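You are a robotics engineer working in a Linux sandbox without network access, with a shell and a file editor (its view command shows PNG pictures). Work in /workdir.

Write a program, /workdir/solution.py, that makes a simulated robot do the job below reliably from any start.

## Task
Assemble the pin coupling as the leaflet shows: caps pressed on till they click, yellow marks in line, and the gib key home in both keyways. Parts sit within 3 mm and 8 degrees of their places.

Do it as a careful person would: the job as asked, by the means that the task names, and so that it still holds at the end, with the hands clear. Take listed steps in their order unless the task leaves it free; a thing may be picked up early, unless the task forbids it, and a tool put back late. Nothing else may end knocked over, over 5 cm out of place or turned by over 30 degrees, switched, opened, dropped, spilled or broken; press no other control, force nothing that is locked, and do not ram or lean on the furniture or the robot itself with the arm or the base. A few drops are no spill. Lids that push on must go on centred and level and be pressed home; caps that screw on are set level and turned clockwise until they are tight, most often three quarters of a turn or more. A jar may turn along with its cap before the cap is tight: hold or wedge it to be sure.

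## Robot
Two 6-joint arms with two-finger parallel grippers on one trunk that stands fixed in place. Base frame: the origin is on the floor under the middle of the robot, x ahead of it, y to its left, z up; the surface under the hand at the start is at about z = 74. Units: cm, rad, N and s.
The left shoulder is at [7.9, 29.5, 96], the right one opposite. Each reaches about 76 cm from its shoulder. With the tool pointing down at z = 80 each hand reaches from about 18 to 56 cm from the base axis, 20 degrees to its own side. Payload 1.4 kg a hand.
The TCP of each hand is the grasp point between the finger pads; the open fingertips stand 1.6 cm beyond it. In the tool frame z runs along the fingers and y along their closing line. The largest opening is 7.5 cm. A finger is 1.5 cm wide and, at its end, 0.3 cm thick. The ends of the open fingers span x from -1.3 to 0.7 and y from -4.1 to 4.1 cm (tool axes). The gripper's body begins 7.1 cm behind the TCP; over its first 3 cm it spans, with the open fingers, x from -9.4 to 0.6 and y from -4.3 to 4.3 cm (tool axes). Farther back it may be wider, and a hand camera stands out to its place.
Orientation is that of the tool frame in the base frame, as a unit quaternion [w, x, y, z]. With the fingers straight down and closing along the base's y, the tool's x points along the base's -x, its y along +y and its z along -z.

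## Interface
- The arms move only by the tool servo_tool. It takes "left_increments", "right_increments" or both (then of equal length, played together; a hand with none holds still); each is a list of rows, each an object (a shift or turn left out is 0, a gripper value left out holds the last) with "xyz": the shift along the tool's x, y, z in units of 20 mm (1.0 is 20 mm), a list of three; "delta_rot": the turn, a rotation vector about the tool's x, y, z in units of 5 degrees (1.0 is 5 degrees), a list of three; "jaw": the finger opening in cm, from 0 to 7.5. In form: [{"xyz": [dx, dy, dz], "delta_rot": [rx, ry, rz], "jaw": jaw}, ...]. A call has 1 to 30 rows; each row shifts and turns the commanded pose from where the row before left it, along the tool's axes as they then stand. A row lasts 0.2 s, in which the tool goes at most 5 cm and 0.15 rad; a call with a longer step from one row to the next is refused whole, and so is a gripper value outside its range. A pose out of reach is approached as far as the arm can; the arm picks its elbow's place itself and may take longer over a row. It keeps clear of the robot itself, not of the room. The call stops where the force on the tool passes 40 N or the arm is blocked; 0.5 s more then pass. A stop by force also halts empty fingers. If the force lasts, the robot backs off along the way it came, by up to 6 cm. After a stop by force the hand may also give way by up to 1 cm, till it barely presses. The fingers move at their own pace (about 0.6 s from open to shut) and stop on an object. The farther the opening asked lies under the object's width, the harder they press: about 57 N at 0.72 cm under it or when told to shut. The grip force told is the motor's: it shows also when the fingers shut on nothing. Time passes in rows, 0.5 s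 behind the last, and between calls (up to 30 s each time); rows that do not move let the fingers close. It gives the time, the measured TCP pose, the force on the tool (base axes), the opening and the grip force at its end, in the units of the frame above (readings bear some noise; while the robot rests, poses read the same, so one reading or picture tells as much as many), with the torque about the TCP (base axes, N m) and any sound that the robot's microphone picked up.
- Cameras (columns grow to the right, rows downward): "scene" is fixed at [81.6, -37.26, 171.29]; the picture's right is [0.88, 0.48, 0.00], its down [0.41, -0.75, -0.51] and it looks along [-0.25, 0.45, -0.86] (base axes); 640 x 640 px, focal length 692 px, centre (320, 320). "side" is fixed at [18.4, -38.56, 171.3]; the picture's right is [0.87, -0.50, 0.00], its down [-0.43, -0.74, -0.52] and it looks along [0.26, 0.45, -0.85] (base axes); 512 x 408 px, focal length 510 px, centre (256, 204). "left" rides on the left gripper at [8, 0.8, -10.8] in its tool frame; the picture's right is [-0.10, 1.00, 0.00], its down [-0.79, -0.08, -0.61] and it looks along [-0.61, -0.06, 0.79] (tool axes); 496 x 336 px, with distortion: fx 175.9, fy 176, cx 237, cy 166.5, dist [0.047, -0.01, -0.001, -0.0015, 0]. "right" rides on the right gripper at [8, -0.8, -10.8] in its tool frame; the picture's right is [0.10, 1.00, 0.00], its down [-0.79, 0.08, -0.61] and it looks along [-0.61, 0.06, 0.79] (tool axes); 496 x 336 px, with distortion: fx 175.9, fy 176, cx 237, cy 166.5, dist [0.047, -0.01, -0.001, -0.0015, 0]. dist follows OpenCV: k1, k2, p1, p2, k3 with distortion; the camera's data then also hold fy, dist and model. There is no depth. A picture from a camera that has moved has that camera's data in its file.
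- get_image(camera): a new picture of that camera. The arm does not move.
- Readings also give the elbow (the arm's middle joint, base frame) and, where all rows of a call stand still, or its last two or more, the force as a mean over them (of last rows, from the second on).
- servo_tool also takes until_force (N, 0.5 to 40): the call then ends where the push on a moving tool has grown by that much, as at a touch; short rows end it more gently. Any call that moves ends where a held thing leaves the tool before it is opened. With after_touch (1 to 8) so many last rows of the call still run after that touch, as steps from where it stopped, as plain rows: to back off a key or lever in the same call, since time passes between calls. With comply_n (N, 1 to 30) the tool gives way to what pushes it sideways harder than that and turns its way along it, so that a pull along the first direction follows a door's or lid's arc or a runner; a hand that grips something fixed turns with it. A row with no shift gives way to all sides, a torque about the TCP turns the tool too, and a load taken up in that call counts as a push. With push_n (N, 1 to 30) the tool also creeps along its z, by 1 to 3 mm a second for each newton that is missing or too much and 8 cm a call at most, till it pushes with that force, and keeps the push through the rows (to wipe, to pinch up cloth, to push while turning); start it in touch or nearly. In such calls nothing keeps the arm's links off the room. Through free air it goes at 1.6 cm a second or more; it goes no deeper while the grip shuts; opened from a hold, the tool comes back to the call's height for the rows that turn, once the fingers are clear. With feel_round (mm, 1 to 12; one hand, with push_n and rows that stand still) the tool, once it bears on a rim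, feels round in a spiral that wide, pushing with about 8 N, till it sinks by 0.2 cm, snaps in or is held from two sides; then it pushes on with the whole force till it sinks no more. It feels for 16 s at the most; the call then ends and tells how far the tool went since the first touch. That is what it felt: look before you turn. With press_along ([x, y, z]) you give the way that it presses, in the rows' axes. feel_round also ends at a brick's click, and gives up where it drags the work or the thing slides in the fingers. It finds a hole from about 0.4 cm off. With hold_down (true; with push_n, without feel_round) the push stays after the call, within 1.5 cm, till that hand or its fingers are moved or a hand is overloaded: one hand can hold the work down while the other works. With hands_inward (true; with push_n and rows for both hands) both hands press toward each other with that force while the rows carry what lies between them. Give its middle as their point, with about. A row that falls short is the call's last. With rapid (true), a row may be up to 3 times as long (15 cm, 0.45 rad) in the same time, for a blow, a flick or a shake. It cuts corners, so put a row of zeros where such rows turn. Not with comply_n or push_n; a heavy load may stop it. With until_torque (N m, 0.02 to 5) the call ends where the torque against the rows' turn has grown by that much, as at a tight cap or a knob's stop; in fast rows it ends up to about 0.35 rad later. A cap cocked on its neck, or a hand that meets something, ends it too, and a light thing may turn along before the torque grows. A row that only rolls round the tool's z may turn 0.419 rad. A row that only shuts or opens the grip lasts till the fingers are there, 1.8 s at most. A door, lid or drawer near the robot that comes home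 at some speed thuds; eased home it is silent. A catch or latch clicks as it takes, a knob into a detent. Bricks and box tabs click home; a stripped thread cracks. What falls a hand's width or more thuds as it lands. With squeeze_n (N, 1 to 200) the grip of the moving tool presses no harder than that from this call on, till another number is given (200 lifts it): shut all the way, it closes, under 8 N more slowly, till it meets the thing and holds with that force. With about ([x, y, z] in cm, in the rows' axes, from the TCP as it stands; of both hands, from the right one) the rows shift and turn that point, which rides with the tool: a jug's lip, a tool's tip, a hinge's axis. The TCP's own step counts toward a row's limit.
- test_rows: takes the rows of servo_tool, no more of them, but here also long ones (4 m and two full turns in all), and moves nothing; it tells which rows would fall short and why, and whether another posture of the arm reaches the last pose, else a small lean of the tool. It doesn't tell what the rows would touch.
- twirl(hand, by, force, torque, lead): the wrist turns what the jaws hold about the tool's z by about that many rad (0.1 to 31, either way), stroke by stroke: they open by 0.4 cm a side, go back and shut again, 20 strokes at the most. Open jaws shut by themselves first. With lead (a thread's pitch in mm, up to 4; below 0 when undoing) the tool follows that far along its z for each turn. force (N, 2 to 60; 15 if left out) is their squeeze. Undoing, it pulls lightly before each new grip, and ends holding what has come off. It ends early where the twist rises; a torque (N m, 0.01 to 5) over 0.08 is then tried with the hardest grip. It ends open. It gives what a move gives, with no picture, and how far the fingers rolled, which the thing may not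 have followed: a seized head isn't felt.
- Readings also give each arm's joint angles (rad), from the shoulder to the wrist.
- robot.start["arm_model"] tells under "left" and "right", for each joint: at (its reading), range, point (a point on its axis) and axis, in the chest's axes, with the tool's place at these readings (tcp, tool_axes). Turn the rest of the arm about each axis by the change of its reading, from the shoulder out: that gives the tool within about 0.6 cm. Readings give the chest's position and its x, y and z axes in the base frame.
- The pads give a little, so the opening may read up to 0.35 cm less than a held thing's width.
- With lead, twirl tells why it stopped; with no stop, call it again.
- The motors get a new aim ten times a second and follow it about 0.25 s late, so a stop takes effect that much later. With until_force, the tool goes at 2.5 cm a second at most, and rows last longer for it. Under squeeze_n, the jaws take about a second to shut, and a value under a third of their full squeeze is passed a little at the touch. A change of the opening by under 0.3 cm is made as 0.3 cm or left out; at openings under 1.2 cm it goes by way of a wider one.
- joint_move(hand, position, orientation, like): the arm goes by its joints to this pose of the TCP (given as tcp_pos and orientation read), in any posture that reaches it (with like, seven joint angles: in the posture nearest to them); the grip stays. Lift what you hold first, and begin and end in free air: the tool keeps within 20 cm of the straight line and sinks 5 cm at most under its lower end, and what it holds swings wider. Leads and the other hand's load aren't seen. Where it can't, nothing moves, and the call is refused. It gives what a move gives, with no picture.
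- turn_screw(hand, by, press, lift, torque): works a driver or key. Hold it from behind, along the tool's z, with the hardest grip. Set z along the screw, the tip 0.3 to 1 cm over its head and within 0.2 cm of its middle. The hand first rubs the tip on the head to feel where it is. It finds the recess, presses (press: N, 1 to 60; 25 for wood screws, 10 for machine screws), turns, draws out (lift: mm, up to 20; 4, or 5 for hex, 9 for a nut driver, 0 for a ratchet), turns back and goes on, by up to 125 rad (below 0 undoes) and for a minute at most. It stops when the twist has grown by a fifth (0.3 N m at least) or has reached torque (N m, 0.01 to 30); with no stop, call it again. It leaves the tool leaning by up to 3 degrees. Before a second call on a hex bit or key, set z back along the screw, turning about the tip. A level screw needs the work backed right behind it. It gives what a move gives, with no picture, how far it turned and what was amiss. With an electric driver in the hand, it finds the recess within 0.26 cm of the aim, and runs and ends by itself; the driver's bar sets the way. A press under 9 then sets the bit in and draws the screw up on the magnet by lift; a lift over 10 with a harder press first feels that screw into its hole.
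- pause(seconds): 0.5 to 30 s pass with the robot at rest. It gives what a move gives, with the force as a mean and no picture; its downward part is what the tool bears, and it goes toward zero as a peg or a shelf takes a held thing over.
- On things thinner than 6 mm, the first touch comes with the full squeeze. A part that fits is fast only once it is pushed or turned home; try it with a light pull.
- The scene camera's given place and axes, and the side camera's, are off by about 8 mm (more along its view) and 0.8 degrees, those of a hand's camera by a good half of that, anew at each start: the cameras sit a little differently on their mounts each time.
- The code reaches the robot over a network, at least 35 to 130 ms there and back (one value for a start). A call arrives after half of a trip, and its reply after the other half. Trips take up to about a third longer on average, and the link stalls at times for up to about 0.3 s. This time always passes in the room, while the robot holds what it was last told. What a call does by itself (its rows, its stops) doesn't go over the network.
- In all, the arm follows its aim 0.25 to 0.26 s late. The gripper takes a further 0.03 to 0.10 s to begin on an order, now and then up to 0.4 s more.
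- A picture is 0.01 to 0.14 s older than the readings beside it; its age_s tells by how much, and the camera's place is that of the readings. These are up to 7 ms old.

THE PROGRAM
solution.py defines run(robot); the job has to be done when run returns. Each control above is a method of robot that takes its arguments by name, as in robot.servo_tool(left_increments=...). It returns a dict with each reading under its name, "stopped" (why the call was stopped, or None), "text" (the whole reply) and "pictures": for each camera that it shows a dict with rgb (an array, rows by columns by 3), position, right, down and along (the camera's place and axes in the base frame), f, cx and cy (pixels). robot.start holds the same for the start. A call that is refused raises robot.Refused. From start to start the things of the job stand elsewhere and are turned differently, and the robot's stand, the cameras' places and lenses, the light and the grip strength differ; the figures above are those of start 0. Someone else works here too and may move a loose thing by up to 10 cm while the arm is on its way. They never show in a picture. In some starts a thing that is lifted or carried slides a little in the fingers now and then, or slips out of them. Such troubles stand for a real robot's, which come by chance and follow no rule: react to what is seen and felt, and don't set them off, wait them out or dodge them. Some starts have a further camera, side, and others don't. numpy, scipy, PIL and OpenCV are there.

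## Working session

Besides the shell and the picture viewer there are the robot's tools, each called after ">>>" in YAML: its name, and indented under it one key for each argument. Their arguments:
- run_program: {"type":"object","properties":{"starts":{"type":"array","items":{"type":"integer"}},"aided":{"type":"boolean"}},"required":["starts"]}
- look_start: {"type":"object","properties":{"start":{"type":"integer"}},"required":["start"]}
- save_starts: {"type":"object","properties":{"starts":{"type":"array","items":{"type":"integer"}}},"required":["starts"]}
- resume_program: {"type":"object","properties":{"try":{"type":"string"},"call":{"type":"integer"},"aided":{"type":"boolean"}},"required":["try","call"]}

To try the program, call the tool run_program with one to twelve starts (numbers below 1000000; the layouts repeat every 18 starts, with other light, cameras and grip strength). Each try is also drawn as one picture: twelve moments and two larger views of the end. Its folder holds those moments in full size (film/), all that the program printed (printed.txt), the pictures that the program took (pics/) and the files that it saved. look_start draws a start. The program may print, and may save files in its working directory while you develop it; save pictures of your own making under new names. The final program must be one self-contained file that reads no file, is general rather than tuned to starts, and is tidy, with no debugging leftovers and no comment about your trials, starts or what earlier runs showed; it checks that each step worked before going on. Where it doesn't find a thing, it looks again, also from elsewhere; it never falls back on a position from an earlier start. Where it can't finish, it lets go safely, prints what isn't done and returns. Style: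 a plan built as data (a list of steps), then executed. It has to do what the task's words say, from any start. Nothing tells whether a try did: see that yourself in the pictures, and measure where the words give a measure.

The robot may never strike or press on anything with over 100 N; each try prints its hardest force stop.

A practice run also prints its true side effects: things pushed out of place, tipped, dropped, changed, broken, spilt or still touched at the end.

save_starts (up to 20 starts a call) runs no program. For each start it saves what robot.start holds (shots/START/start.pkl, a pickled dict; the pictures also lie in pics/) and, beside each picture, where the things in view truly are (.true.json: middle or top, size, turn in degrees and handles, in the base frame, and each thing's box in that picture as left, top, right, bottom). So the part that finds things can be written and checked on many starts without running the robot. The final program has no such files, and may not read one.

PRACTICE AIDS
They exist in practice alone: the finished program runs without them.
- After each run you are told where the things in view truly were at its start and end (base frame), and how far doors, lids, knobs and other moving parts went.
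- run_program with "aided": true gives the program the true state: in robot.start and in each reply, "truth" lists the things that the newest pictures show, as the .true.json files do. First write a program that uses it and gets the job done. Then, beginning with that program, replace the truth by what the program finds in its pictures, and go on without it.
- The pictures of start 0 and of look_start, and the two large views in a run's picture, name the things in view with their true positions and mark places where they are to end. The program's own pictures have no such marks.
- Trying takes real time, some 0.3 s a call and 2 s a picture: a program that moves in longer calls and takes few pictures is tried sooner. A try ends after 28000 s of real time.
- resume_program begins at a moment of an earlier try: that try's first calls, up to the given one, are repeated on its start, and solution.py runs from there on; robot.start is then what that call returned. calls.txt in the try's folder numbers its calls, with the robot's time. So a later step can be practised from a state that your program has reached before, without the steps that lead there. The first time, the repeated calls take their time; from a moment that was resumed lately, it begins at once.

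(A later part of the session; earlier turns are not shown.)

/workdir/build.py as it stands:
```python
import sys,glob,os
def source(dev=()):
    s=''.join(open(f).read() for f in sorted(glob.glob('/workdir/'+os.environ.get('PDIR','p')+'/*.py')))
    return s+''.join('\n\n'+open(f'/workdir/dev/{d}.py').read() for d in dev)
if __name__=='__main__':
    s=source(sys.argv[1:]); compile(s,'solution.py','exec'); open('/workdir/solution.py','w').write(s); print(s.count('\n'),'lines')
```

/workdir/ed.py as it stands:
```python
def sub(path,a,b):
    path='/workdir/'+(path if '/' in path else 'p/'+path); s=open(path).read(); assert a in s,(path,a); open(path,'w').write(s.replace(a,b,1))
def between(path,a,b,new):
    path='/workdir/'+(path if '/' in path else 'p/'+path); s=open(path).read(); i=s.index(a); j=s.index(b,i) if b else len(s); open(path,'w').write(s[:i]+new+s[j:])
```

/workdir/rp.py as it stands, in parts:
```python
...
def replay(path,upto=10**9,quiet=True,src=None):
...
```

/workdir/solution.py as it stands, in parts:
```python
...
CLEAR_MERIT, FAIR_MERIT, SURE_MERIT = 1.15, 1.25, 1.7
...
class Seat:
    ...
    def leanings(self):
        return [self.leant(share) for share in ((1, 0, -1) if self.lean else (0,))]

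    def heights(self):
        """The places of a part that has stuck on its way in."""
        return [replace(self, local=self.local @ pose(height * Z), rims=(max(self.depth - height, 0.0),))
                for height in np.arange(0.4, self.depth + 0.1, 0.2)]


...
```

>>> run_program:
  starts: [73,76,74,81,83,85,88,89,79,84,77,78]
  aided: true

```text
start 73: the program ran to its end; ended at 167 s after 110 calls; force stops 0; side effects: none; picture: runs/013_start73/film.png
truly, at the start (base frame, cm): drive pin middle [29.3, 29.2, 76.2], turned 81.0 degrees; brass pin washer middle [47.7, 34.2, 76.2], turned -102.0 degrees; rubber buffer middle [34.2, -19.4, 74.8], turned -138.0 degrees; drive pin middle [62.2, 3.0, 76.2], turned 83.0 degrees; brass pin washer middle [46.7, 29.5, 76.2], turned -102.0 degrees; rubber buffer middle [67.7, 2.8, 74.8], turned 179.0 degrees; drive pin middle [41.6, 8.7, 76.2], turned 162.0 degrees; brass pin washer middle [45.7, 24.8, 76.2], turned -102.0 degrees; rubber buffer middle [40.8, -23.4, 74.8], turned -127.0 degrees; drive pin middle [58.8, 1.7, 74.8], turned -122.0 degrees; brass pin washer middle [44.8, 20.1, 76.2], turned -102.0 degrees; rubber buffer middle [32.6, -23.8, 74.8], turned 88.0 degrees; centring piece middle [55.2, 19.8, 75.1], turned 152.0 degrees; upper coupling half middle [49.4, -13.8, 75.7], turned 68.0 degrees; keywayed shaft middle [65.5, 42.7, 77.1], turned -138.0 degrees; gib key middle [59.9, 22.2, 76.5], turned -88.0 degrees
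truly, at the end (base frame, cm): drive pin middle [29.3, 29.2, 76.2], turned 81.0 degrees; brass pin washer middle [47.7, 34.2, 76.2], turned -102.0 degrees; rubber buffer middle [34.2, -19.4, 74.8], turned -138.0 degrees; drive pin middle [53.4, 6.4, 80.2], turned 99.0 degrees; brass pin washer middle [46.7, 29.5, 76.2], turned -102.0 degrees; rubber buffer middle [67.7, 2.8, 74.8], turned 179.0 degrees; drive pin middle [41.6, 8.7, 76.2], turned 162.0 degrees; brass pin washer middle [45.7, 24.8, 76.2], turned -102.0 degrees; rubber buffer middle [40.8, -23.4, 74.8], turned -127.0 degrees; drive pin middle [58.8, 1.7, 74.8], turned -122.0 degrees; brass pin washer middle [44.8, 20.1, 76.2], turned -102.0 degrees; rubber buffer middle [32.6, -23.8, 74.8], turned 88.0 degrees; centring piece middle [51.0, 4.0, 79.7], turned 138.0 degrees; upper coupling half middle [31.7, 0.1, 75.7], turned 180.0 degrees; keywayed shaft middle [65.5, 42.7, 77.1], turned -138.0 degrees; gib key middle [59.9, 22.2, 76.5], turned -88.0 degrees
Not done: centring piece, pin 1, pin 2, pin 3, pin 4, washer 1, washer 2, washer 3, washer 4, buffer 1, buffer 2, buffer 3, buffer 4, cap 1, cap 2, cap 3, cap 4, upper half, shaft, gib key

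start 76: the program ran to its end; ended at 188 s after 130 calls; force stops 0; side effects: none; picture: runs/013_start76/film.png
truly, at the start (base frame, cm): drive pin middle [43.3, 7.3, 75.0], turned 130.0 degrees; brass pin washer middle [49.6, 21.8, 76.2], turned -99.0 degrees; rubber buffer middle [38.4, -45.6, 74.8], turned -146.0 degrees; drive pin middle [45.3, -13.0, 77.0], turned -85.0 degrees; brass pin washer middle [48.8, 17.0, 76.2], turned -99.0 degrees; rubber buffer middle [38.8, -52.5, 74.8], turned 26.0 degrees; drive pin middle [37.0, -6.0, 76.2], turned -27.0 degrees; brass pin washer middle [48.1, 12.3, 76.2], turned -99.0 degrees; rubber buffer middle [62.4, -12.9, 74.8], turned 121.0 degrees; drive pin middle [41.1, -5.6, 76.2], turned -58.0 degrees; brass pin washer middle [47.4, 7.6, 76.2], turned -99.0 degrees; rubber buffer middle [64.1, -36.6, 74.8], turned -54.0 degrees; centring piece middle [46.1, -3.4, 75.1], turned -41.0 degrees; upper coupling half middle [47.4, -39.2, 75.7], turned 10.0 degrees; keywayed shaft middle [64.6, 1.6, 77.1], turned 174.0 degrees; gib key middle [57.5, 12.5, 76.5], turned -90.0 degrees
truly, at the end (base frame, cm): drive pin middle [43.3, 7.3, 75.0], turned 130.0 degrees; brass pin washer middle [49.6, 21.8, 76.2], turned -99.0 degrees; rubber buffer middle [38.4, -45.6, 74.8], turned -146.0 degrees; drive pin middle [53.4, -8.6, 80.2], turned -70.0 degrees; brass pin washer middle [48.8, 17.0, 76.2], turned -99.0 degrees; rubber buffer middle [38.8, -52.5, 74.8], turned 26.0 degrees; drive pin middle [37.0, -6.0, 76.2], turned -27.0 degrees; brass pin washer middle [48.1, 12.3, 76.2], turned -99.0 degrees; rubber buffer middle [62.4, -12.9, 74.8], turned 121.0 degrees; drive pin middle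 [41.1, -5.6, 76.2], turned -58.0 degrees; brass pin washer middle [47.4, 7.6, 76.2], turned -99.0 degrees; rubber buffer middle [64.1, -36.6, 74.8], turned -54.0 degrees; centring piece middle [51.0, -11.0, 79.7], turned -102.0 degrees; upper coupling half middle [51.0, -10.9, 81.9], turned -90.0 degrees; keywayed shaft middle [64.6, 1.6, 77.1], turned 174.0 degrees; gib key middle [57.5, 12.5, 76.5], turned -90.0 degrees
Not done: centring piece, pin 1, pin 2, pin 3, pin 4, washer 1, washer 2, washer 3, washer 4, buffer 1, buffer 2, buffer 3, buffer 4, cap 1, cap 2, cap 3, cap 4, upper half, shaft, gib key

start 74: the program ran to its end; ended at 148 s after 111 calls; force stops 0; side effects: none; picture: runs/013_start74/film.png
truly, at the start (base frame, cm): drive pin middle [58.6, -6.1, 76.2], turned -134.0 degrees; brass pin washer middle [39.4, 27.2, 76.2], turned -85.0 degrees; rubber buffer middle [53.7, 5.2, 74.8], turned -130.0 degrees; drive pin middle [46.2, 4.6, 76.2], turned -156.0 degrees; brass pin washer middle [39.8, 22.4, 76.2], turned -85.0 degrees; rubber buffer middle [36.1, -4.9, 74.8], turned 32.0 degrees; drive pin middle [60.1, 23.0, 76.2], turned -34.0 degrees; brass pin washer middle [40.3, 17.6, 76.2], turned -85.0 degrees; rubber buffer middle [53.9, -44.6, 74.8], turned 145.0 degrees; drive pin middle [60.1, 5.5, 76.2], turned -39.0 degrees; brass pin washer middle [40.7, 12.9, 76.2], turned -85.0 degrees; rubber buffer middle [34.2, -48.9, 74.8], turned -142.0 degrees; centring piece middle [49.1, 10.7, 75.1], turned -34.0 degrees; upper coupling half middle [34.1, -21.8, 75.7], turned 179.0 degrees; keywayed shaft middle [39.3, 2.7, 77.1], turned 25.0 degrees; gib key middle [53.4, 12.7, 76.5], turned -92.0 degrees
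truly, at the end (base frame, cm): drive pin middle [58.6, -6.1, 76.2], turned -134.0 degrees; brass pin washer middle [39.4, 27.2, 76.2], turned -85.0 degrees; rubber buffer middle [53.7, 5.2, 74.8], turned -130.0 degrees; drive pin middle [48.4, -3.6, 80.2], turned -173.0 degrees; brass pin washer middle [39.8, 22.4, 76.2], turned -85.0 degrees; rubber buffer middle [36.1, -4.9, 74.8], turned 32.0 degrees; drive pin middle [60.1, 23.0, 76.2], turned -34.0 degrees; brass pin washer middle [40.3, 17.6, 76.2], turned -85.0 degrees; rubber buffer middle [53.9, -44.6, 74.8], turned 145.0 degrees; drive pin middle [60.1, 5.5, 76.2], turned -39.0 degrees; brass pin washer middle [40.7, 12.9, 76.2], turned -85.0 degrees; rubber buffer middle [34.2, -48.9, 74.8], turned -142.0 degrees; centring piece middle [46.0, -6.0, 79.7], turned -80.0 degrees; upper coupling half middle [46.0, -5.9, 81.9], turned -90.0 degrees; keywayed shaft middle [39.3, 2.7, 77.1], turned 25.0 degrees; gib key middle [53.4, 12.7, 76.5], turned -92.0 degrees
Not done: centring piece, pin 1, pin 2, pin 3, pin 4, washer 1, washer 2, washer 3, washer 4, buffer 1, buffer 2, buffer 3, buffer 4, cap 1, cap 2, cap 3, cap 4, upper half, shaft, gib key

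start 81: the program ran to its end; ended at 173 s after 132 calls; force stops 0; side effects: none; picture: runs/013_start81/film.png
truly, at the start (base frame, cm): drive pin middle [69.0, 32.5, 76.2], turned -111.0 degrees; brass pin washer middle [45.0, 30.2, 76.2], turned -74.0 degrees; rubber buffer middle [35.8, -11.8, 74.8], turned -34.0 degrees; drive pin middle [43.9, 41.5, 76.2], turned 27.0 degrees; brass pin washer middle [46.4, 25.6, 76.2], turned -74.0 degrees; rubber buffer middle [47.0, -25.1, 74.8], turned 58.0 degrees; drive pin middle [63.9, 22.3, 76.2], turned 136.0 degrees; brass pin washer middle [47.7, 21.0, 76.2], turned -74.0 degrees; rubber buffer middle [52.3, -6.0, 74.8], turned 40.0 degrees; drive pin middle [34.8, 0.7, 76.2], turned -147.0 degrees; brass pin washer middle [49.1, 16.4, 76.2], turned -74.0 degrees; rubber buffer middle [40.8, -20.5, 74.8], turned 95.0 degrees; centring piece middle [65.5, 39.3, 75.1], turned -101.0 degrees; upper coupling half middle [50.9, -15.7, 75.7], turned -3.0 degrees; keywayed shaft middle [42.3, 10.5, 77.1], turned 29.0 degrees; gib key middle [58.7, 28.9, 76.5], turned -86.0 degrees
truly, at the end (base frame, cm): drive pin middle [69.0, 32.5, 76.2], turned -111.0 degrees; brass pin washer middle [45.0, 30.2, 76.2], turned -74.0 degrees; rubber buffer middle [35.8, -11.8, 74.8], turned -34.0 degrees; drive pin middle [43.9, 41.5, 76.2], turned 27.0 degrees; brass pin washer middle [46.4, 25.6, 76.2], turned -74.0 degrees; rubber buffer middle [47.0, -25.1, 74.8], turned 58.0 degrees; drive pin middle [53.4, 6.4, 80.2], turned 150.0 degrees; brass pin washer middle [47.7, 21.0, 76.2], turned -74.0 degrees; rubber buffer middle [52.3, -6.0, 74.8], turned 40.0 degrees; drive pin middle [34.8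, 0.7, 76.2], turned -147.0 degrees; brass pin washer middle [49.1, 16.4, 76.2], turned -74.0 degrees; rubber buffer middle [40.8, -20.5, 74.8], turned 95.0 degrees; centring piece middle [51.0, 4.0, 79.7], turned -147.0 degrees; upper coupling half middle [51.0, 4.1, 81.9], turned -90.0 degrees; keywayed shaft middle [42.3, 10.5, 77.1], turned 29.0 degrees; gib key middle [58.7, 28.9, 76.5], turned -86.0 degrees
Not done: centring piece, pin 1, pin 2, pin 3, pin 4, washer 1, washer 2, washer 3, washer 4, buffer 1, buffer 2, buffer 3, buffer 4, cap 1, cap 2, cap 3, cap 4, upper half, shaft, gib key

start 83: the program ran to its end; ended at 154 s after 144 calls; force stops 0; side effects: none; picture: runs/013_start83/film.png
truly, at the start (base frame, cm): drive pin middle [37.8, 1.4, 76.2], turned -40.0 degrees; brass pin washer middle [46.4, 23.8, 76.2], turned -86.0 degrees; rubber buffer middle [59.7, -25.7, 74.8], turned 114.0 degrees; drive pin middle [53.9, 27.9, 76.2], turned 90.0 degrees; brass pin washer middle [46.8, 19.0, 76.2], turned -86.0 degrees; rubber buffer middle [40.1, -15.1, 74.8], turned 40.0 degrees; drive pin middle [28.6, -4.1, 76.2], turned -163.0 degrees; brass pin washer middle [47.1, 14.3, 76.2], turned -86.0 degrees; rubber buffer middle [47.4, -31.6, 74.8], turned 13.0 degrees; drive pin middle [46.7, 3.0, 76.2], turned 123.0 degrees; brass pin washer middle [47.5, 9.5, 76.2], turned -86.0 degrees; rubber buffer middle [42.2, -53.0, 74.8], turned -144.0 degrees; centring piece middle [59.6, 29.5, 75.1], turned 176.0 degrees; upper coupling half middle [58.6, -15.5, 75.7], turned -88.0 degrees; keywayed shaft middle [57.1, -3.6, 77.1], turned 81.0 degrees; gib key middle [59.2, 6.6, 76.5], turned -79.0 degrees
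truly, at the end (base frame, cm): drive pin middle [37.8, 1.4, 76.2], turned -40.0 degrees; brass pin washer middle [46.4, 23.8, 76.2], turned -86.0 degrees; rubber buffer middle [59.7, -25.7, 74.8], turned 114.0 degrees; drive pin middle [53.9, 27.9, 76.2], turned 90.0 degrees; brass pin washer middle [46.8, 19.0, 76.2], turned -86.0 degrees; rubber buffer middle [40.1, -15.1, 74.8], turned 40.0 degrees; drive pin middle [28.6, -4.1, 76.2], turned -163.0 degrees; brass pin washer middle [47.1, 14.3, 76.2], turned -86.0 degrees; rubber buffer middle [47.4, -31.6, 74.8], turned 13.0 degrees; drive pin middle [48.4, -3.6, 80.2], turned 109.0 degrees; brass pin washer middle [47.5, 9.5, 76.2], turned -86.0 degrees; rubber buffer middle [42.2, -53.0, 74.8], turned -144.0 degrees; centring piece middle [46.0, -6.0, 79.7], turned 131.0 degrees; upper coupling half middle [45.9, -6.0, 81.9], turned -89.0 degrees; keywayed shaft middle [57.1, -3.6, 77.1], turned 81.0 degrees; gib key middle [59.2, 6.6, 76.5], turned -79.0 degrees
Not done: centring piece, pin 1, pin 2, pin 3, pin 4, washer 1, washer 2, washer 3, washer 4, buffer 1, buffer 2, buffer 3, buffer 4, cap 1, cap 2, cap 3, cap 4, upper half, shaft, gib key

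start 85: the program ran to its end; ended at 186 s after 146 calls; force stops 0; side effects: none; picture: runs/013_start85/film.png
truly, at the start (base frame, cm): drive pin middle [45.9, 10.4, 76.2], turned -161.0 degrees; brass pin washer middle [49.2, 32.0, 76.2], turned -92.0 degrees; rubber buffer middle [41.7, -36.7, 74.8], turned 37.0 degrees; drive pin middle [32.7, 15.0, 76.2], turned -41.0 degrees; brass pin washer middle [49.1, 27.2, 76.2], turned -92.0 degrees; rubber buffer middle [33.3, -7.8, 74.8], turned 117.0 degrees; drive pin middle [42.2, -3.2, 76.2], turned 123.0 degrees; brass pin washer middle [48.9, 22.4, 76.2], turned -92.0 degrees; rubber buffer middle [30.3, -0.3, 74.8], turned 28.0 degrees; drive pin middle [30.7, 5.9, 76.2], turned 19.0 degrees; brass pin washer middle [48.8, 17.6, 76.2], turned -92.0 degrees; rubber buffer middle [40.3, -45.0, 74.8], turned 125.0 degrees; centring piece middle [64.5, 16.2, 75.1], turned -100.0 degrees; upper coupling half middle [59.3, -37.4, 75.7], turned 96.0 degrees; keywayed shaft middle [49.9, 45.3, 77.1], turned -16.0 degrees; gib key middle [60.3, 23.5, 76.5], turned -98.0 degrees
truly, at the end (base frame, cm): drive pin middle [53.4, 1.4, 80.2], turned -129.0 degrees; brass pin washer middle [49.2, 32.0, 76.2], turned -92.0 degrees; rubber buffer middle [41.7, -36.7, 74.8], turned 37.0 degrees; drive pin middle [32.7, 15.0, 76.2], turned -41.0 degrees; brass pin washer middle [49.1, 27.2, 76.2], turned -92.0 degrees; rubber buffer middle [33.3, -7.8, 74.8], turned 117.0 degrees; drive pin middle [42.2, -3.2, 76.2], turned 123.0 degrees; brass pin washer middle [48.9, 22.4, 76.2], turned -92.0 degrees; rubber buffer middle [30.3, -0.3, 74.8], turned 28.0 degrees; drive pin middle [30.7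, 5.9, 76.2], turned 19.0 degrees; brass pin washer middle [48.8, 17.6, 76.2], turned -92.0 degrees; rubber buffer middle [40.3, -45.0, 74.8], turned 125.0 degrees; centring piece middle [51.0, -1.0, 79.7], turned -114.0 degrees; upper coupling half middle [51.5, -1.3, 82.2], turned -91.0 degrees; keywayed shaft middle [49.9, 45.3, 77.1], turned -16.0 degrees; gib key middle [60.3, 23.5, 76.5], turned -98.0 degrees
Not done: centring piece, pin 1, pin 2, pin 3, pin 4, washer 1, washer 2, washer 3, washer 4, buffer 1, buffer 2, buffer 3, buffer 4, cap 1, cap 2, cap 3, cap 4, upper half, shaft, gib key

start 88: the program ran to its end; ended at 156 s after 143 calls; force stops 0; side effects: none; picture: runs/013_start88/film.png
truly, at the start (base frame, cm): drive pin middle [60.3, 24.1, 76.2], turned 174.0 degrees; brass pin washer middle [41.9, 36.3, 76.2], turned -89.0 degrees; rubber buffer middle [38.0, -8.6, 74.8], turned -106.0 degrees; drive pin middle [55.5, 8.9, 76.2], turned -114.0 degrees; brass pin washer middle [42.0, 31.5, 76.2], turned -89.0 degrees; rubber buffer middle [50.8, -23.8, 74.8], turned -55.0 degrees; drive pin middle [27.3, 8.1, 76.2], turned -100.0 degrees; brass pin washer middle [42.0, 26.7, 76.2], turned -89.0 degrees; rubber buffer middle [33.8, 6.1, 74.8], turned 73.0 degrees; drive pin middle [43.6, -5.8, 76.2], turned -156.0 degrees; brass pin washer middle [42.1, 21.9, 76.2], turned -89.0 degrees; rubber buffer middle [35.1, -45.6, 74.8], turned 160.0 degrees; centring piece middle [60.6, 13.4, 75.1], turned -29.0 degrees; upper coupling half middle [57.2, -7.1, 75.7], turned -133.0 degrees; keywayed shaft middle [57.1, 44.9, 77.1], turned 53.0 degrees; gib key middle [50.3, 23.9, 76.5], turned -97.0 degrees
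truly, at the end (base frame, cm): drive pin middle [60.3, 24.1, 76.2], turned 174.0 degrees; brass pin washer middle [41.9, 36.3, 76.2], turned -89.0 degrees; rubber buffer middle [38.0, -8.6, 74.8], turned -106.0 degrees; drive pin middle [48.4, 6.4, 80.2], turned -84.0 degrees; brass pin washer middle [42.0, 31.5, 76.2], turned -89.0 degrees; rubber buffer middle [50.8, -23.8, 74.8], turned -55.0 degrees; drive pin middle [27.3, 8.1, 76.2], turned -100.0 degrees; brass pin washer middle [42.0, 26.7, 76.2], turned -89.0 degrees; rubber buffer middle [33.8, 6.1, 74.8], turned 73.0 degrees; drive pin middle [43.6, -5.8, 76.2], turned -156.0 degrees; brass pin washer middle [42.1, 21.9, 76.2], turned -89.0 degrees; rubber buffer middle [35.1, -45.6, 74.8], turned 160.0 degrees; centring piece middle [46.0, 4.0, 79.7], turned -40.0 degrees; upper coupling half middle [46.1, 4.0, 81.9], turned -90.0 degrees; keywayed shaft middle [57.1, 44.9, 77.1], turned 53.0 degrees; gib key middle [50.3, 23.9, 76.5], turned -97.0 degrees
Not done: centring piece, pin 1, pin 2, pin 3, pin 4, washer 1, washer 2, washer 3, washer 4, buffer 1, buffer 2, buffer 3, buffer 4, cap 1, cap 2, cap 3, cap 4, upper half, shaft, gib key

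start 89: the program ran to its end; ended at 171 s after 149 calls; force stops 0; side effects: none; picture: runs/013_start89/film.png
truly, at the start (base frame, cm): drive pin middle [64.0, 1.6, 76.2], turned -148.0 degrees; brass pin washer middle [48.6, 29.4, 76.2], turned -100.0 degrees; rubber buffer middle [48.8, -49.7, 74.8], turned 136.0 degrees; drive pin middle [35.4, -8.9, 76.2], turned 154.0 degrees; brass pin washer middle [47.7, 24.7, 76.2], turned -100.0 degrees; rubber buffer middle [37.4, -23.2, 74.8], turned -49.0 degrees; drive pin middle [53.0, 8.9, 76.2], turned 107.0 degrees; brass pin washer middle [46.9, 20.0, 76.2], turned -100.0 degrees; rubber buffer middle [60.1, -21.9, 74.8], turned -11.0 degrees; drive pin middle [32.5, 23.0, 76.2], turned 113.0 degrees; brass pin washer middle [46.0, 15.3, 76.2], turned -100.0 degrees; rubber buffer middle [39.7, -9.4, 74.8], turned 154.0 degrees; centring piece middle [30.4, 18.2, 75.1], turned -2.0 degrees; upper coupling half middle [47.9, -22.0, 75.7], turned -45.0 degrees; keywayed shaft middle [39.0, -2.0, 77.1], turned 105.0 degrees; gib key middle [59.4, 10.3, 76.5], turned -120.0 degrees
truly, at the end (base frame, cm): drive pin middle [53.4, -3.6, 80.2], turned -132.0 degrees; brass pin washer middle [48.6, 29.4, 76.2], turned -100.0 degrees; rubber buffer middle [48.8, -49.7, 74.8], turned 136.0 degrees; drive pin middle [35.4, -8.9, 76.2], turned 154.0 degrees; brass pin washer middle [47.7, 24.7, 76.2], turned -100.0 degrees; rubber buffer middle [37.4, -23.2, 74.8], turned -49.0 degrees; drive pin middle [53.0, 8.9, 76.2], turned 107.0 degrees; brass pin washer middle [46.9, 20.0, 76.2], turned -100.0 degrees; rubber buffer middle [60.1, -21.9, 74.8], turned -11.0 degrees; drive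 pin middle [32.5, 23.0, 76.2], turned 113.0 degrees; brass pin washer middle [46.0, 15.3, 76.2], turned -100.0 degrees; rubber buffer middle [39.7, -9.4, 74.8], turned 154.0 degrees; centring piece middle [51.0, -5.9, 79.7], turned -31.0 degrees; upper coupling half middle [51.0, -6.0, 81.9], turned -90.0 degrees; keywayed shaft middle [39.0, -2.0, 77.1], turned 105.0 degrees; gib key middle [59.4, 10.3, 76.5], turned -120.0 degrees
Not done: centring piece, pin 1, pin 2, pin 3, pin 4, washer 1, washer 2, washer 3, washer 4, buffer 1, buffer 2, buffer 3, buffer 4, cap 1, cap 2, cap 3, cap 4, upper half, shaft, gib key

start 79: the program ran to its end; ended at 167 s after 136 calls; force stops 0; side effects: none; picture: runs/013_start79/film.png
truly, at the start (base frame, cm): drive pin middle [33.1, 25.9, 76.2], turned -53.0 degrees; brass pin washer middle [48.6, 25.8, 76.2], turned -86.0 degrees; rubber buffer middle [49.6, -0.3, 74.8], turned 48.0 degrees; drive pin middle [51.7, 4.9, 76.2], turned -104.0 degrees; brass pin washer middle [48.9, 21.0, 76.2], turned -86.0 degrees; rubber buffer middle [41.1, -13.6, 74.8], turned 69.0 degrees; drive pin middle [42.3, 23.5, 76.2], turned 142.0 degrees; brass pin washer middle [49.3, 16.2, 76.2], turned -86.0 degrees; rubber buffer middle [31.8, -36.4, 74.8], turned -88.0 degrees; drive pin middle [55.8, 27.7, 76.2], turned -74.0 degrees; brass pin washer middle [49.6, 11.4, 76.2], turned -86.0 degrees; rubber buffer middle [37.6, -19.3, 74.8], turned -122.0 degrees; centring piece middle [66.5, 24.7, 75.1], turned 24.0 degrees; upper coupling half middle [54.9, -49.5, 75.7], turned -100.0 degrees; keywayed shaft middle [61.6, -12.5, 77.1], turned -31.0 degrees; gib key middle [68.6, -2.5, 76.5], turned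 -78.0 degrees
truly, at the end (base frame, cm): drive pin middle [33.1, 25.9, 76.2], turned -53.0 degrees; brass pin washer middle [48.6, 25.8, 76.2], turned -86.0 degrees; rubber buffer middle [49.6, -0.3, 74.8], turned 48.0 degrees; drive pin middle [53.4, -8.6, 80.2], turned -106.0 degrees; brass pin washer middle [48.9, 21.0, 76.2], turned -86.0 degrees; rubber buffer middle [41.1, -13.6, 74.8], turned 69.0 degrees; drive pin middle [42.3, 23.5, 76.2], turned 142.0 degrees; brass pin washer middle [49.3, 16.2, 76.2], turned -86.0 degrees; rubber buffer middle [31.8, -36.4, 74.8], turned -88.0 degrees; drive pin middle [55.8, 27.7, 76.2], turned -74.0 degrees; brass pin washer middle [49.6, 11.4, 76.2], turned -86.0 degrees; rubber buffer middle [37.6, -19.3, 74.8], turned -122.0 degrees; centring piece middle [51.0, -11.0, 79.7], turned -22.0 degrees; upper coupling half middle [51.0, -10.9, 81.9], turned -90.0 degrees; keywayed shaft middle [61.6, -12.5, 77.1], turned -31.0 degrees; gib key middle [68.6, -2.5, 76.5], turned -78.0 degrees
Not done: centring piece, pin 1, pin 2, pin 3, pin 4, washer 1, washer 2, washer 3, washer 4, buffer 1, buffer 2, buffer 3, buffer 4, cap 1, cap 2, cap 3, cap 4, upper half, shaft, gib key

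start 84: the program ran to its end; ended at 161 s after 123 calls; force stops 0; side effects: none; picture: runs/013_start84/film.png
truly, at the start (base frame, cm): drive pin middle [76.8, 31.0, 76.2], turned 168.0 degrees; brass pin washer middle [50.1, 40.3, 76.2], turned -110.0 degrees; rubber buffer middle [43.6, 12.3, 74.8], turned -34.0 degrees; drive pin middle [59.3, 43.9, 76.2], turned -102.0 degrees; brass pin washer middle [48.5, 35.8, 76.2], turned -110.0 degrees; rubber buffer middle [39.9, -32.1, 74.8], turned -178.0 degrees; drive pin middle [41.2, 17.1, 76.2], turned -152.0 degrees; brass pin washer middle [46.8, 31.3, 76.2], turned -110.0 degrees; rubber buffer middle [59.0, -15.8, 74.8], turned -102.0 degrees; drive pin middle [32.2, 34.2, 76.2], turned -57.0 degrees; brass pin washer middle [45.2, 26.8, 76.2], turned -110.0 degrees; rubber buffer middle [40.2, 5.9, 74.8], turned 44.0 degrees; centring piece middle [52.7, 11.2, 75.4], turned -170.0 degrees; upper coupling half middle [47.9, -22.2, 75.7], turned 140.0 degrees; keywayed shaft middle [49.7, 51.2, 77.1], turned 92.0 degrees; gib key middle [62.7, 16.3, 76.5], turned -90.0 degrees
truly, at the end (base frame, cm): drive pin middle [76.8, 31.0, 76.2], turned 168.0 degrees; brass pin washer middle [50.1, 40.3, 76.2], turned -110.0 degrees; rubber buffer middle [43.6, 12.3, 74.8], turned -34.0 degrees; drive pin middle [59.3, 43.9, 76.2], turned -102.0 degrees; brass pin washer middle [48.5, 35.8, 76.2], turned -110.0 degrees; rubber buffer middle [39.9, -32.1, 74.8], turned -178.0 degrees; drive pin middle [53.4, 6.4, 80.2], turned -136.0 degrees; brass pin washer middle [46.8, 31.3, 76.2], turned -110.0 degrees; rubber buffer middle [59.0, -15.8, 74.8], turned -102.0 degrees; drive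 pin middle [32.2, 34.2, 76.2], turned -57.0 degrees; brass pin washer middle [45.2, 26.8, 76.2], turned -110.0 degrees; rubber buffer middle [40.2, 5.9, 74.8], turned 44.0 degrees; upper coupling half middle [51.1, 4.1, 81.9], turned -90.0 degrees; keywayed shaft middle [49.7, 51.2, 77.1], turned 92.0 degrees; gib key middle [62.7, 16.3, 76.5], turned -90.0 degrees; red retaining cap middle [47.9, -9.8, 74.5], turned -10.0 degrees
Not done: centring piece, pin 1, pin 2, pin 3, pin 4, washer 1, washer 2, washer 3, washer 4, buffer 1, buffer 2, buffer 3, buffer 4, cap 1, cap 2, cap 3, cap 4, upper half, shaft, gib key

start 77: the program ran to its end; ended at 164 s after 126 calls; force stops 0; side effects: none; picture: runs/013_start77/film.png
truly, at the start (base frame, cm): drive pin middle [64.2, 13.4, 76.2], turned -71.0 degrees; brass pin washer middle [38.0, 28.2, 76.2], turned -90.0 degrees; rubber buffer middle [21.7, -3.4, 74.8], turned 32.0 degrees; drive pin middle [34.2, 6.3, 76.2], turned -21.0 degrees; brass pin washer middle [38.0, 23.4, 76.2], turned -90.0 degrees; rubber buffer middle [21.7, -41.5, 74.8], turned -23.0 degrees; drive pin middle [21.7, 20.9, 76.2], turned 27.0 degrees; brass pin washer middle [38.0, 18.6, 76.2], turned -90.0 degrees; rubber buffer middle [43.7, -32.0, 74.8], turned -60.0 degrees; drive pin middle [54.8, 30.4, 76.2], turned -124.0 degrees; brass pin washer middle [38.0, 13.8, 76.2], turned -90.0 degrees; rubber buffer middle [29.3, -11.1, 74.8], turned 101.0 degrees; centring piece middle [28.8, 5.8, 75.1], turned -173.0 degrees; upper coupling half middle [32.7, -21.5, 75.7], turned 29.0 degrees; keywayed shaft middle [49.5, -0.4, 77.1], turned -6.0 degrees; gib key middle [45.8, 14.0, 76.5], turned -88.0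 degrees
truly, at the end (base frame, cm): drive pin middle [64.2, 13.4, 76.2], turned -71.0 degrees; brass pin washer middle [38.0, 28.2, 76.2], turned -90.0 degrees; rubber buffer middle [21.7, -3.4, 74.8], turned 32.0 degrees; drive pin middle [43.4, -3.6, 80.2], turned -50.0 degrees; brass pin washer middle [38.0, 23.4, 76.2], turned -90.0 degrees; rubber buffer middle [21.7, -41.5, 74.8], turned -23.0 degrees; drive pin middle [21.7, 20.9, 76.2], turned 27.0 degrees; brass pin washer middle [38.0, 18.6, 76.2], turned -90.0 degrees; rubber buffer middle [43.7, -32.0, 74.8], turned -60.0 degrees; drive pin middle [54.8, 30.4, 76.2], turned -124.0 degrees; brass pin washer middle [38.0, 13.8, 76.2], turned -90.0 degrees; rubber buffer middle [29.3, -11.1, 74.8], turned 101.0 degrees; centring piece middle [41.0, -5.9, 79.7], turned 157.0 degrees; upper coupling half middle [41.1, -5.9, 81.9], turned -90.0 degrees; keywayed shaft middle [49.5, -0.4, 77.1], turned -6.0 degrees; gib key middle [45.8, 14.0, 76.5], turned -88.0 degrees
Not done: centring piece, pin 1, pin 2, pin 3, pin 4, washer 1, washer 2, washer 3, washer 4, buffer 1, buffer 2, buffer 3, buffer 4, cap 1, cap 2, cap 3, cap 4, upper half, shaft, gib key

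start 78: the program ran to its end; ended at 187 s after 164 calls; force stops 0; side effects: none; picture: runs/013_start78/film.png
truly, at the start (base frame, cm): drive pin middle [69.8, 10.8, 76.2], turned -125.0 degrees; brass pin washer middle [52.2, 24.6, 76.2], turned -88.0 degrees; rubber buffer middle [41.7, -37.6, 74.8], turned 179.0 degrees; drive pin middle [49.2, 30.7, 76.2], turned 22.0 degrees; brass pin washer middle [52.3, 19.8, 76.2], turned -88.0 degrees; rubber buffer middle [46.3, -26.1, 74.8], turned 162.0 degrees; drive pin middle [42.5, 9.7, 76.2], turned 26.0 degrees; brass pin washer middle [52.5, 15.0, 76.2], turned -88.0 degrees; rubber buffer middle [38.5, -12.9, 74.8], turned -69.0 degrees; drive pin middle [40.0, -6.8, 76.2], turned -150.0 degrees; brass pin washer middle [52.6, 10.2, 76.2], turned -88.0 degrees; rubber buffer middle [54.9, -27.2, 74.8], turned -131.0 degrees; centring piece middle [50.5, 39.0, 75.1], turned -105.0 degrees; upper coupling half middle [60.9, -17.4, 75.7], turned -151.0 degrees; keywayed shaft middle [51.9, 44.7, 77.1], turned 10.0 degrees; gib key middle [63.0, 24.6, 76.5], turned -82.0 degrees
truly, at the end (base frame, cm): drive pin middle [58.4, 1.4, 80.2], turned -95.0 degrees; brass pin washer middle [52.2, 24.6, 76.2], turned -88.0 degrees; rubber buffer middle [41.7, -37.6, 74.8], turned 179.0 degrees; drive pin middle [49.2, 30.7, 76.2], turned 22.0 degrees; brass pin washer middle [52.3, 19.8, 76.2], turned -88.0 degrees; rubber buffer middle [46.3, -26.1, 74.8], turned 162.0 degrees; drive pin middle [42.5, 9.7, 76.2], turned 26.0 degrees; brass pin washer middle [52.5, 15.0, 76.2], turned -88.0 degrees; rubber buffer middle [38.5, -12.9, 74.8], turned -69.0 degrees; drive pin middle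 [40.0, -6.8, 76.2], turned -150.0 degrees; brass pin washer middle [52.6, 10.2, 76.2], turned -88.0 degrees; rubber buffer middle [54.9, -27.2, 74.8], turned -131.0 degrees; centring piece middle [56.0, -1.0, 79.7], turned -150.0 degrees; upper coupling half middle [56.0, -1.1, 81.9], turned -90.0 degrees; keywayed shaft middle [51.9, 44.7, 77.1], turned 10.0 degrees; gib key middle [63.0, 24.6, 76.5], turned -82.0 degrees
Not done: centring piece, pin 1, pin 2, pin 3, pin 4, washer 1, washer 2, washer 3, washer 4, buffer 1, buffer 2, buffer 3, buffer 4, cap 1, cap 2, cap 3, cap 4, upper half, shaft, gib key
```

```bash
cd /workdir; cut -c1-250 runs/013_start74/log.txt | head -70
```

```text
[24 32s] SEARCHED [('lower ', [45, -7], 1.7), ('upper ', [33, -22], 1.8), ('leafle', [66, -21], 1.7), ('washer', [40, 20], 1.8), ('pin ra', [33, 21], 1.8), ('key ra', [53, 19], 1.7), ('washer', [39, 27], 1.4), ('washer', [40, 22], 1.4), ('washer', [4
[24 32s] STEP centring piece
[24 32s] PICK centring piece [48.74  9.98 73.99]  left tilt 25 head -0 open 4.6 cost 0.3
[26 51s]   confirm [48.71  9.99 74.  ] rate 0.8 sur 0.0 sig [0.69 0.17 0.59]
[28 52s]   confirm [48.7   9.99 74.01] rate 0.8 sur 0.3 sig [0.63 0.13 0.51]
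[33 56s]  picked w 3.04 F 52.8 grip err mm/deg [-0.9   0.   -0.09 -0.   -0.04  0.67]
[35 58s] PUT centring piece [45.22 -6.75 78.54] (0.6,) lower half
[37 64s]   watch from [  7.73 -28.88  17.01] left tilt 26 head -46
[39 64s]   obs off [-1.71 -1.14 26.9 ] lean 0.4  sig [0.36 0.15 0.2 ] low:0.85/2 cen:0.60/0 | low:0.76/1 cen:0.56/0
[42 66s]   obs off [ 0.85 -0.09 11.77] lean 0.7  sig [0.28 0.13 0.16] low:0.86/1 cen:0.61/0 | low:0.77/0 cen:0.52/0
[43 69s]    STOP {'until_force': 8.0} stopped in row 8 (left hand): force F [ 0.5 -1.7 -1.1] [] {'stopped in row 8 (left hand)': "the force on the tool changed by as much as was asked; the commanded pose now lies on the row's line, as far along as th
[45 69s]   obs off [0.07 0.38 0.97] lean 1.6  sig [0.35 0.12 0.16] low:0.86/1 cen:0.67/1 | low:0.76/5 cen:0.56/0
[45 69s]  insert -> True {'feel': False}
[49 72s]   obs off [0.32 0.09 0.87] lean 0.1  sig [0.19 0.13 0.16] low:0.84/1 cen:0.73/1 | low:0.78/3 cen:0.73/1
[49 72s] FAILED centring piece Traceback (most recent call last):
  File "solution.py", line 2680, in carry_out
    try: _carry2(worker, step, done)
         ~~~~~~~^^^^^^^^^^^^^^^^^^^^
  File "solution.py", line 2646, in carry_out
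    _carry(worker, step, done)
    ~~~~~~^^^^^^^^^^^^^^^^^^^^
  File "solution.py", line 2547, in carry_out
    done[step.name] = worker.fit_part(step.kind, seat)
                      ~~~~~~~~~~~~~~~^^^^^^^^^^^^^^^^^
  File "solution.py", line 2481, in fit_part
    self.bring(thing, route)
    ~~~~~~~~~~^^^^^^^^^^^^^^
  File "solution.py", line 2442, in bring
    self.put(stance.hand, route.seat)
    ~~~~~~~~^^^^^^^^^^^^^^^^^^^^^^^^^
  File "solution.py", line 2598, in g
    r = f(self, *a, **k)
  File "solution.py", line 2352, in put
    return self.let_go(hand, seat, stance)
           ~~~~~~~~~~~^^^^^^^^^^^^^^^^^^^^
  File "solution.py", line 2375, in let_go
    if not self.has_stayed(hand, thing, place):
           ~~~~~~~~~~~~~~~^^^^^^^^^^^^^^^^^^^^
  File "solution.py", line 2391, in has_stayed
    merit = self.judge(views, thing, place)
  File "solution.py", line 2598, in g
    r = f(self, *a, **k)
  File "solution.py", line 2404, in judge
    others = place.leanings() + place.heights() * (merit < SURE_MERIT)
                                ~~~~~~~~~~~~~~~~^~~~~~~~~~~~~~~~~~~~~~
TypeError: can't multiply sequence by non-int of type 'numpy.bool'

[51 80s] STEP pin 1
[51 80s] PICK pin [45.63  3.88 74.01]  right tilt 25 head 45 open 2.4 cost 0.4
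[53 84s]   confirm [45.6   3.88 74.01] rate 0.74 sur 0.0 sig [0.45 0.56 0.7 ]
[55 86s]   confirm [45.62  3.84 74.  ] rate 0.72 sur 4.5 sig [0.41 0.52 0.62]
[60 90s]  picked w 0.84 F 52.7 grip err mm/deg [-0.16  0.    0.08  0.   -0.43 -0.86]
[62 92s] PUT pin [47.63 -4.47 77.83] (1.3,) lower half
[64 96s]   watch from [-15.97  28.81  10.4 ] right tilt 24 head 29
[66 96s]   obs off [-3.09  0.85 34.81] lean 0.4  sig [0.28 0.14 0.22] low:0.76/1 pin:0.53/1 | low:0.81/1 pin:0.26/0
[69 98s]   obs off [ 0.4   0.27 19.89] lean 0.5  sig [0.24 0.12 0.2 ] low:0.76/1 pin:0.47/0 | low:0.81/6 pin:0.29/1
[70 101s]    STOP {'until_force': 8.0} stopped in row 11 (right hand): force F [-4.5 -2.5 -0.9] [] {'stopped in row 11 (right hand)': "the force on the tool changed by as much as was asked; the commanded pose now lies on the row's line, as far along 
[72 101s]   obs off [ 0.58 -0.04  0.81] lean 0.4  sig [0.78 0.14 0.58] low:0.76/1 | low:0.81/3
[72 101s]  insert -> True {'feel': False}
[76 104s]   obs off [ 0.39 -0.11  0.16] lean 1.0  sig [0.24 0.21 0.21] low:0.76/1 pin:0.60/2 | low:0.81/2 pin:0.35/1
[76 104s] FAILED pin 1 Traceback (most recent call last):
  File "solution.py", line 2680, in carry_out
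    try: _carry2(worker, step, done)
         ~~~~~~~^^^^^^^^^^^^^^^^^^^^
  File "solution.py", line 2646, in carry_out
    _carry(worker, step, done)
    ~~~~~~^^^^^^^^^^^^^^^^^^^^
  File "solution.py", line 2547, in carry_out
    done[step.name] = worker.fit_part(step.kind, seat)
                      ~~~~~~~~~~~~~~~^^^^^^^^^^^^^^^^^
```

```bash
cd /workdir && grep -nE "(\]|\)) \* (\(|[a-z_.]+\)|robot|kind\.|bool)" p/*.py | grep -E "\] \*|heights\(\) \*|shapes\(\) \*|on\(.*\) \*" | cut -c1-200; grep -h -E "^[A-Za-z]*Error" runs/013*/log.txt | sort | uniq -c; grep -E "TROUBLE|SLIP|forget" runs/013*/log.txt | cut -c1-160; grep -h "grip err" runs/013*/log.txt | cut -c1-150 | head -40
```

```text
p/30_shape.py:184:        tangents = np.vstack([radial[keep][:, [1, 0, 2]] * (-1, 1, 1), lines[:, 3:]])
p/50_view.py:173:        return Outline(points[seen], uv, unit(ahead - uv)[:, ::-1] * (-1, 1), weights[seen], seen.sum() / max(len(seen), 1))
p/50_view.py:179:        return field[..., 0] * (x * x - y * y) + field[..., 1] * (2 * x * y)
p/50_view.py:188:        beside = (line.normals[:, ::-1] * (1, -1))[:, None]
p/70_scene.py:74:                heights += [TABLE + 50 - near[0]] * bool(far[0] > near[0])
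p/72_search.py:117:            placed = [(thing.kind.shape, thing.T) for thing in things] + view.robot_shapes() * robot
p/72_search.py:156:        out = np.tile(unit(hull - np.roll(hull, 1, 0))[:, ::-1] * (1, -1), (3, 1))
p/72_search.py:283:            places += [T] * bool(match > 0.6)
p/76_grips.py:83:    ends = [pose()] + [pose(2 * kind.shape.middle[2] * Z, turn(math.pi * Y))] * kind.two_way
p/80_motion.py:109:            self.line(hand, *[clear] * bool(hand.T[2, 3] < clear[2, 3]), goal, step=0.7, partly=True)
p/88_work.py:13:    R = turn(np.cross(grip[:3, 2], unit(grip[:3, 2] * (1, 0, 1)))) @ grip[:3, :3]
p/88_work.py:91:        stack = [seat.parent] + self.scene.on(seat.parent) * (seat.parent.kind is PIN) if seat.parent else []
p/88_work.py:92:        return [self.scene.look(watcher.name, *stack, thing) for watcher in [hand] + [self.motion.other(hand)] * bool(seat.rims)]
p/88_work.py:96:        for height in [1.0] * bool(norm(offset(hand.held, seat)[:2]) > 0.4) + [0.55, 0.5, 0.45]:
p/88_work.py:212:        others = place.leanings() + place.heights() * (merit < SURE_MERIT)
p/88_work.py:296:                self.scene.shunned += [self.attempt] * bool(self.attempt)
     36 TypeError: can't multiply sequence by non-int of type 'numpy.bool'
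runs/013_start81/log.txt:[28 38s]    forget shaft [41.47 66.39 74.99]
[38 79s]  picked w 3.04 F 52.0 grip err mm/deg [-0.59  0.    0.92  0.    0.07  0.47]
[73 116s]  picked w 0.85 F 52.0 grip err mm/deg [-1.35 -0.   -0.52  0.    0.4   0.16]
[100 150s]  picked w 3.74 F 52.1 grip err mm/deg [-1.37  0.    1.16  0.   -0.08 -0.38]
[33 56s]  picked w 3.04 F 52.8 grip err mm/deg [-0.9   0.   -0.09 -0.   -0.04  0.67]
[60 90s]  picked w 0.84 F 52.7 grip err mm/deg [-0.16  0.    0.08  0.   -0.43 -0.86]
[87 120s]  picked w 3.74 F 53.0 grip err mm/deg [-0.32 -0.56  1.01 -0.22  0.13  0.18]
[38 79s]  picked w 3.06 F 55.5 grip err mm/deg [-1.54  0.    0.13 -0.    0.09 -0.31]
[73 121s]  picked w 0.85 F 55.3 grip err mm/deg [-0.59 -0.    0.26 -0.    0.65 -0.11]
[103 154s]  picked w 3.77 F 54.6 grip err mm/deg [-0.42  0.11  0.76  0.06  0.22  0.24]
[34 61s]  picked w 3.07 F 49.5 grip err mm/deg [-0.8   0.    1.   -0.   -0.15  0.12]
[69 101s]  picked w 0.86 F 50.7 grip err mm/deg [-0.68  0.   -0.34 -0.    0.08 -0.2 ]
[99 134s]  picked w 3.77 F 50.5 grip err mm/deg [-0.02  0.    0.83 -0.05 -0.19 -0.15]
[37 71s]  picked w 3.04 F 58.0 grip err mm/deg [ 0.48  0.    1.45  0.   -0.02 -0.11]
[78 110s]  picked w 0.88 F 57.8 grip err mm/deg [-1.19 -0.    1.15  0.   -0.29 -0.42]
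[128 154s]  picked w 3.78 F 57.7 grip err mm/deg [-0.86 -0.86  1.87 -0.03  0.03 -0.24]
[38 68s]  picked w 3.08 F 53.9 grip err mm/deg [-1.24  0.   -0.74 -0.   -0.63  0.68]
[81 110s]  picked w 0.86 F 54.8 grip err mm/deg [ 0.4   0.    1.07  0.   -0.53 -0.16]
[108 140s]  picked w 3.74 F 54.0 grip err mm/deg [ 0.05  0.    0.54 -0.   -0.23  0.26]
[37 68s]  picked w 3.05 F 60.4 grip err mm/deg [ 0.53 -0.   -0.77 -0.   -0.21  0.05]
[72 106s]  picked w 0.85 F 59.1 grip err mm/deg [-0.81 -0.    0.44 -0.   -0.17  0.24]
[108 144s]  picked w 3.77 F 60.0 grip err mm/deg [-0.89 -0.24  1.68 -0.03  0.11 -0.12]
[33 54s]  picked w 3.07 F 55.3 grip err mm/deg [0.82 0.   1.64 0.   0.43 0.15]
[68 90s]  picked w 0.86 F 55.0 grip err mm/deg [-0.28  0.    0.12 -0.    0.34 -0.44]
[103 122s]  picked w 3.76 F 55.4 grip err mm/deg [-0.31 -0.08  0.39  0.03 -0.12 -0.04]
[38 68s]  picked w 3.04 F 50.1 grip err mm/deg [-0.39  0.02  0.56  0.02  0.37 -0.03]
[68 105s]  picked w 0.87 F 50.6 grip err mm/deg [-0.17  0.    0.74  0.   -0.43 -0.13]
[95 136s]  picked w 3.74 F 50.0 grip err mm/deg [-0.2  -0.35  1.73 -0.02  0.01  0.12]
[37 64s]  picked w 3.06 F 59.6 grip err mm/deg [-2.02 -0.   -0.47 -0.    0.1  -0.29]
[70 101s]  picked w 0.83 F 60.0 grip err mm/deg [-0.97  0.    0.08  0.    0.04  0.03]
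[97 138s]  picked w 3.78 F 60.4 grip err mm/deg [-0.22  0.82  1.22  0.64  0.17  0.38]
[33 55s]  picked w 3.03 F 51.4 grip err mm/deg [-0.6  -0.    1.16  0.    0.22  0.76]
[77 95s]  picked w 0.85 F 51.0 grip err mm/deg [ 0.18 -0.    1.23  0.   -0.21 -0.19]
[114 131s]  picked w 3.74 F 50.9 grip err mm/deg [-0.07 -0.12  0.74  0.21 -0.12  0.22]
[40 68s]  picked w 3.08 F 53.6 grip err mm/deg [-1.28  0.    1.26 -0.    0.27 -0.27]
[75 104s]  picked w 0.86 F 54.3 grip err mm/deg [-0.69 -0.    0.35  0.    0.74  0.06]
[119 145s]  picked w 3.76 F 54.3 grip err mm/deg [-0.08 -0.02  0.    0.1  -0.38 -0.09]
```

```bash
cd /workdir && cat > e14.py <<'E'
from ed import *
sub('88_work.py','place.leanings() + place.heights() * (merit < SURE_MERIT)','place.leanings() + (place.heights() if merit < SURE_MERIT else [])')
E
python3 e14.py && python3 build.py rec log snap goon && cat > t68.py <<'E'
"replay a run with the present program as far as it stays in step; show errors"
import sys,rp,io
from build import source
for run in sys.argv[1:]:
    ns=rp.replay('runs/'+run,10**9,src=source(['rec','log'])); ns['go']()
    print(run,ns['ROBOT'].n); print(''.join(l[:220]+'\n' for l in ns['LOG'].getvalue().split('\n')[-6:]))
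E
python3 t68.py 013_start74 013_start78; python3 t10.py 3 2>&1 | tail -3 | cut -c1-200; python3 -m pyflakes v/solution.py 2>&1 | head
```

```text
2684 lines
DIVERGED at 80 get_image {'camera': 'right'} servo_tool
DIVERGED at 82 get_image {'camera': 'right'} servo_tool
013_start74 82


DIVERGED at 117 get_image {'camera': 'right'} servo_tool
DIVERGED at 119 get_image {'camera': 'right'} servo_tool
013_start78 119


3 cpu 18 sim 493 calls 286 pics 299 apart 5.7 []
python3.13: No module named pyflakes
```

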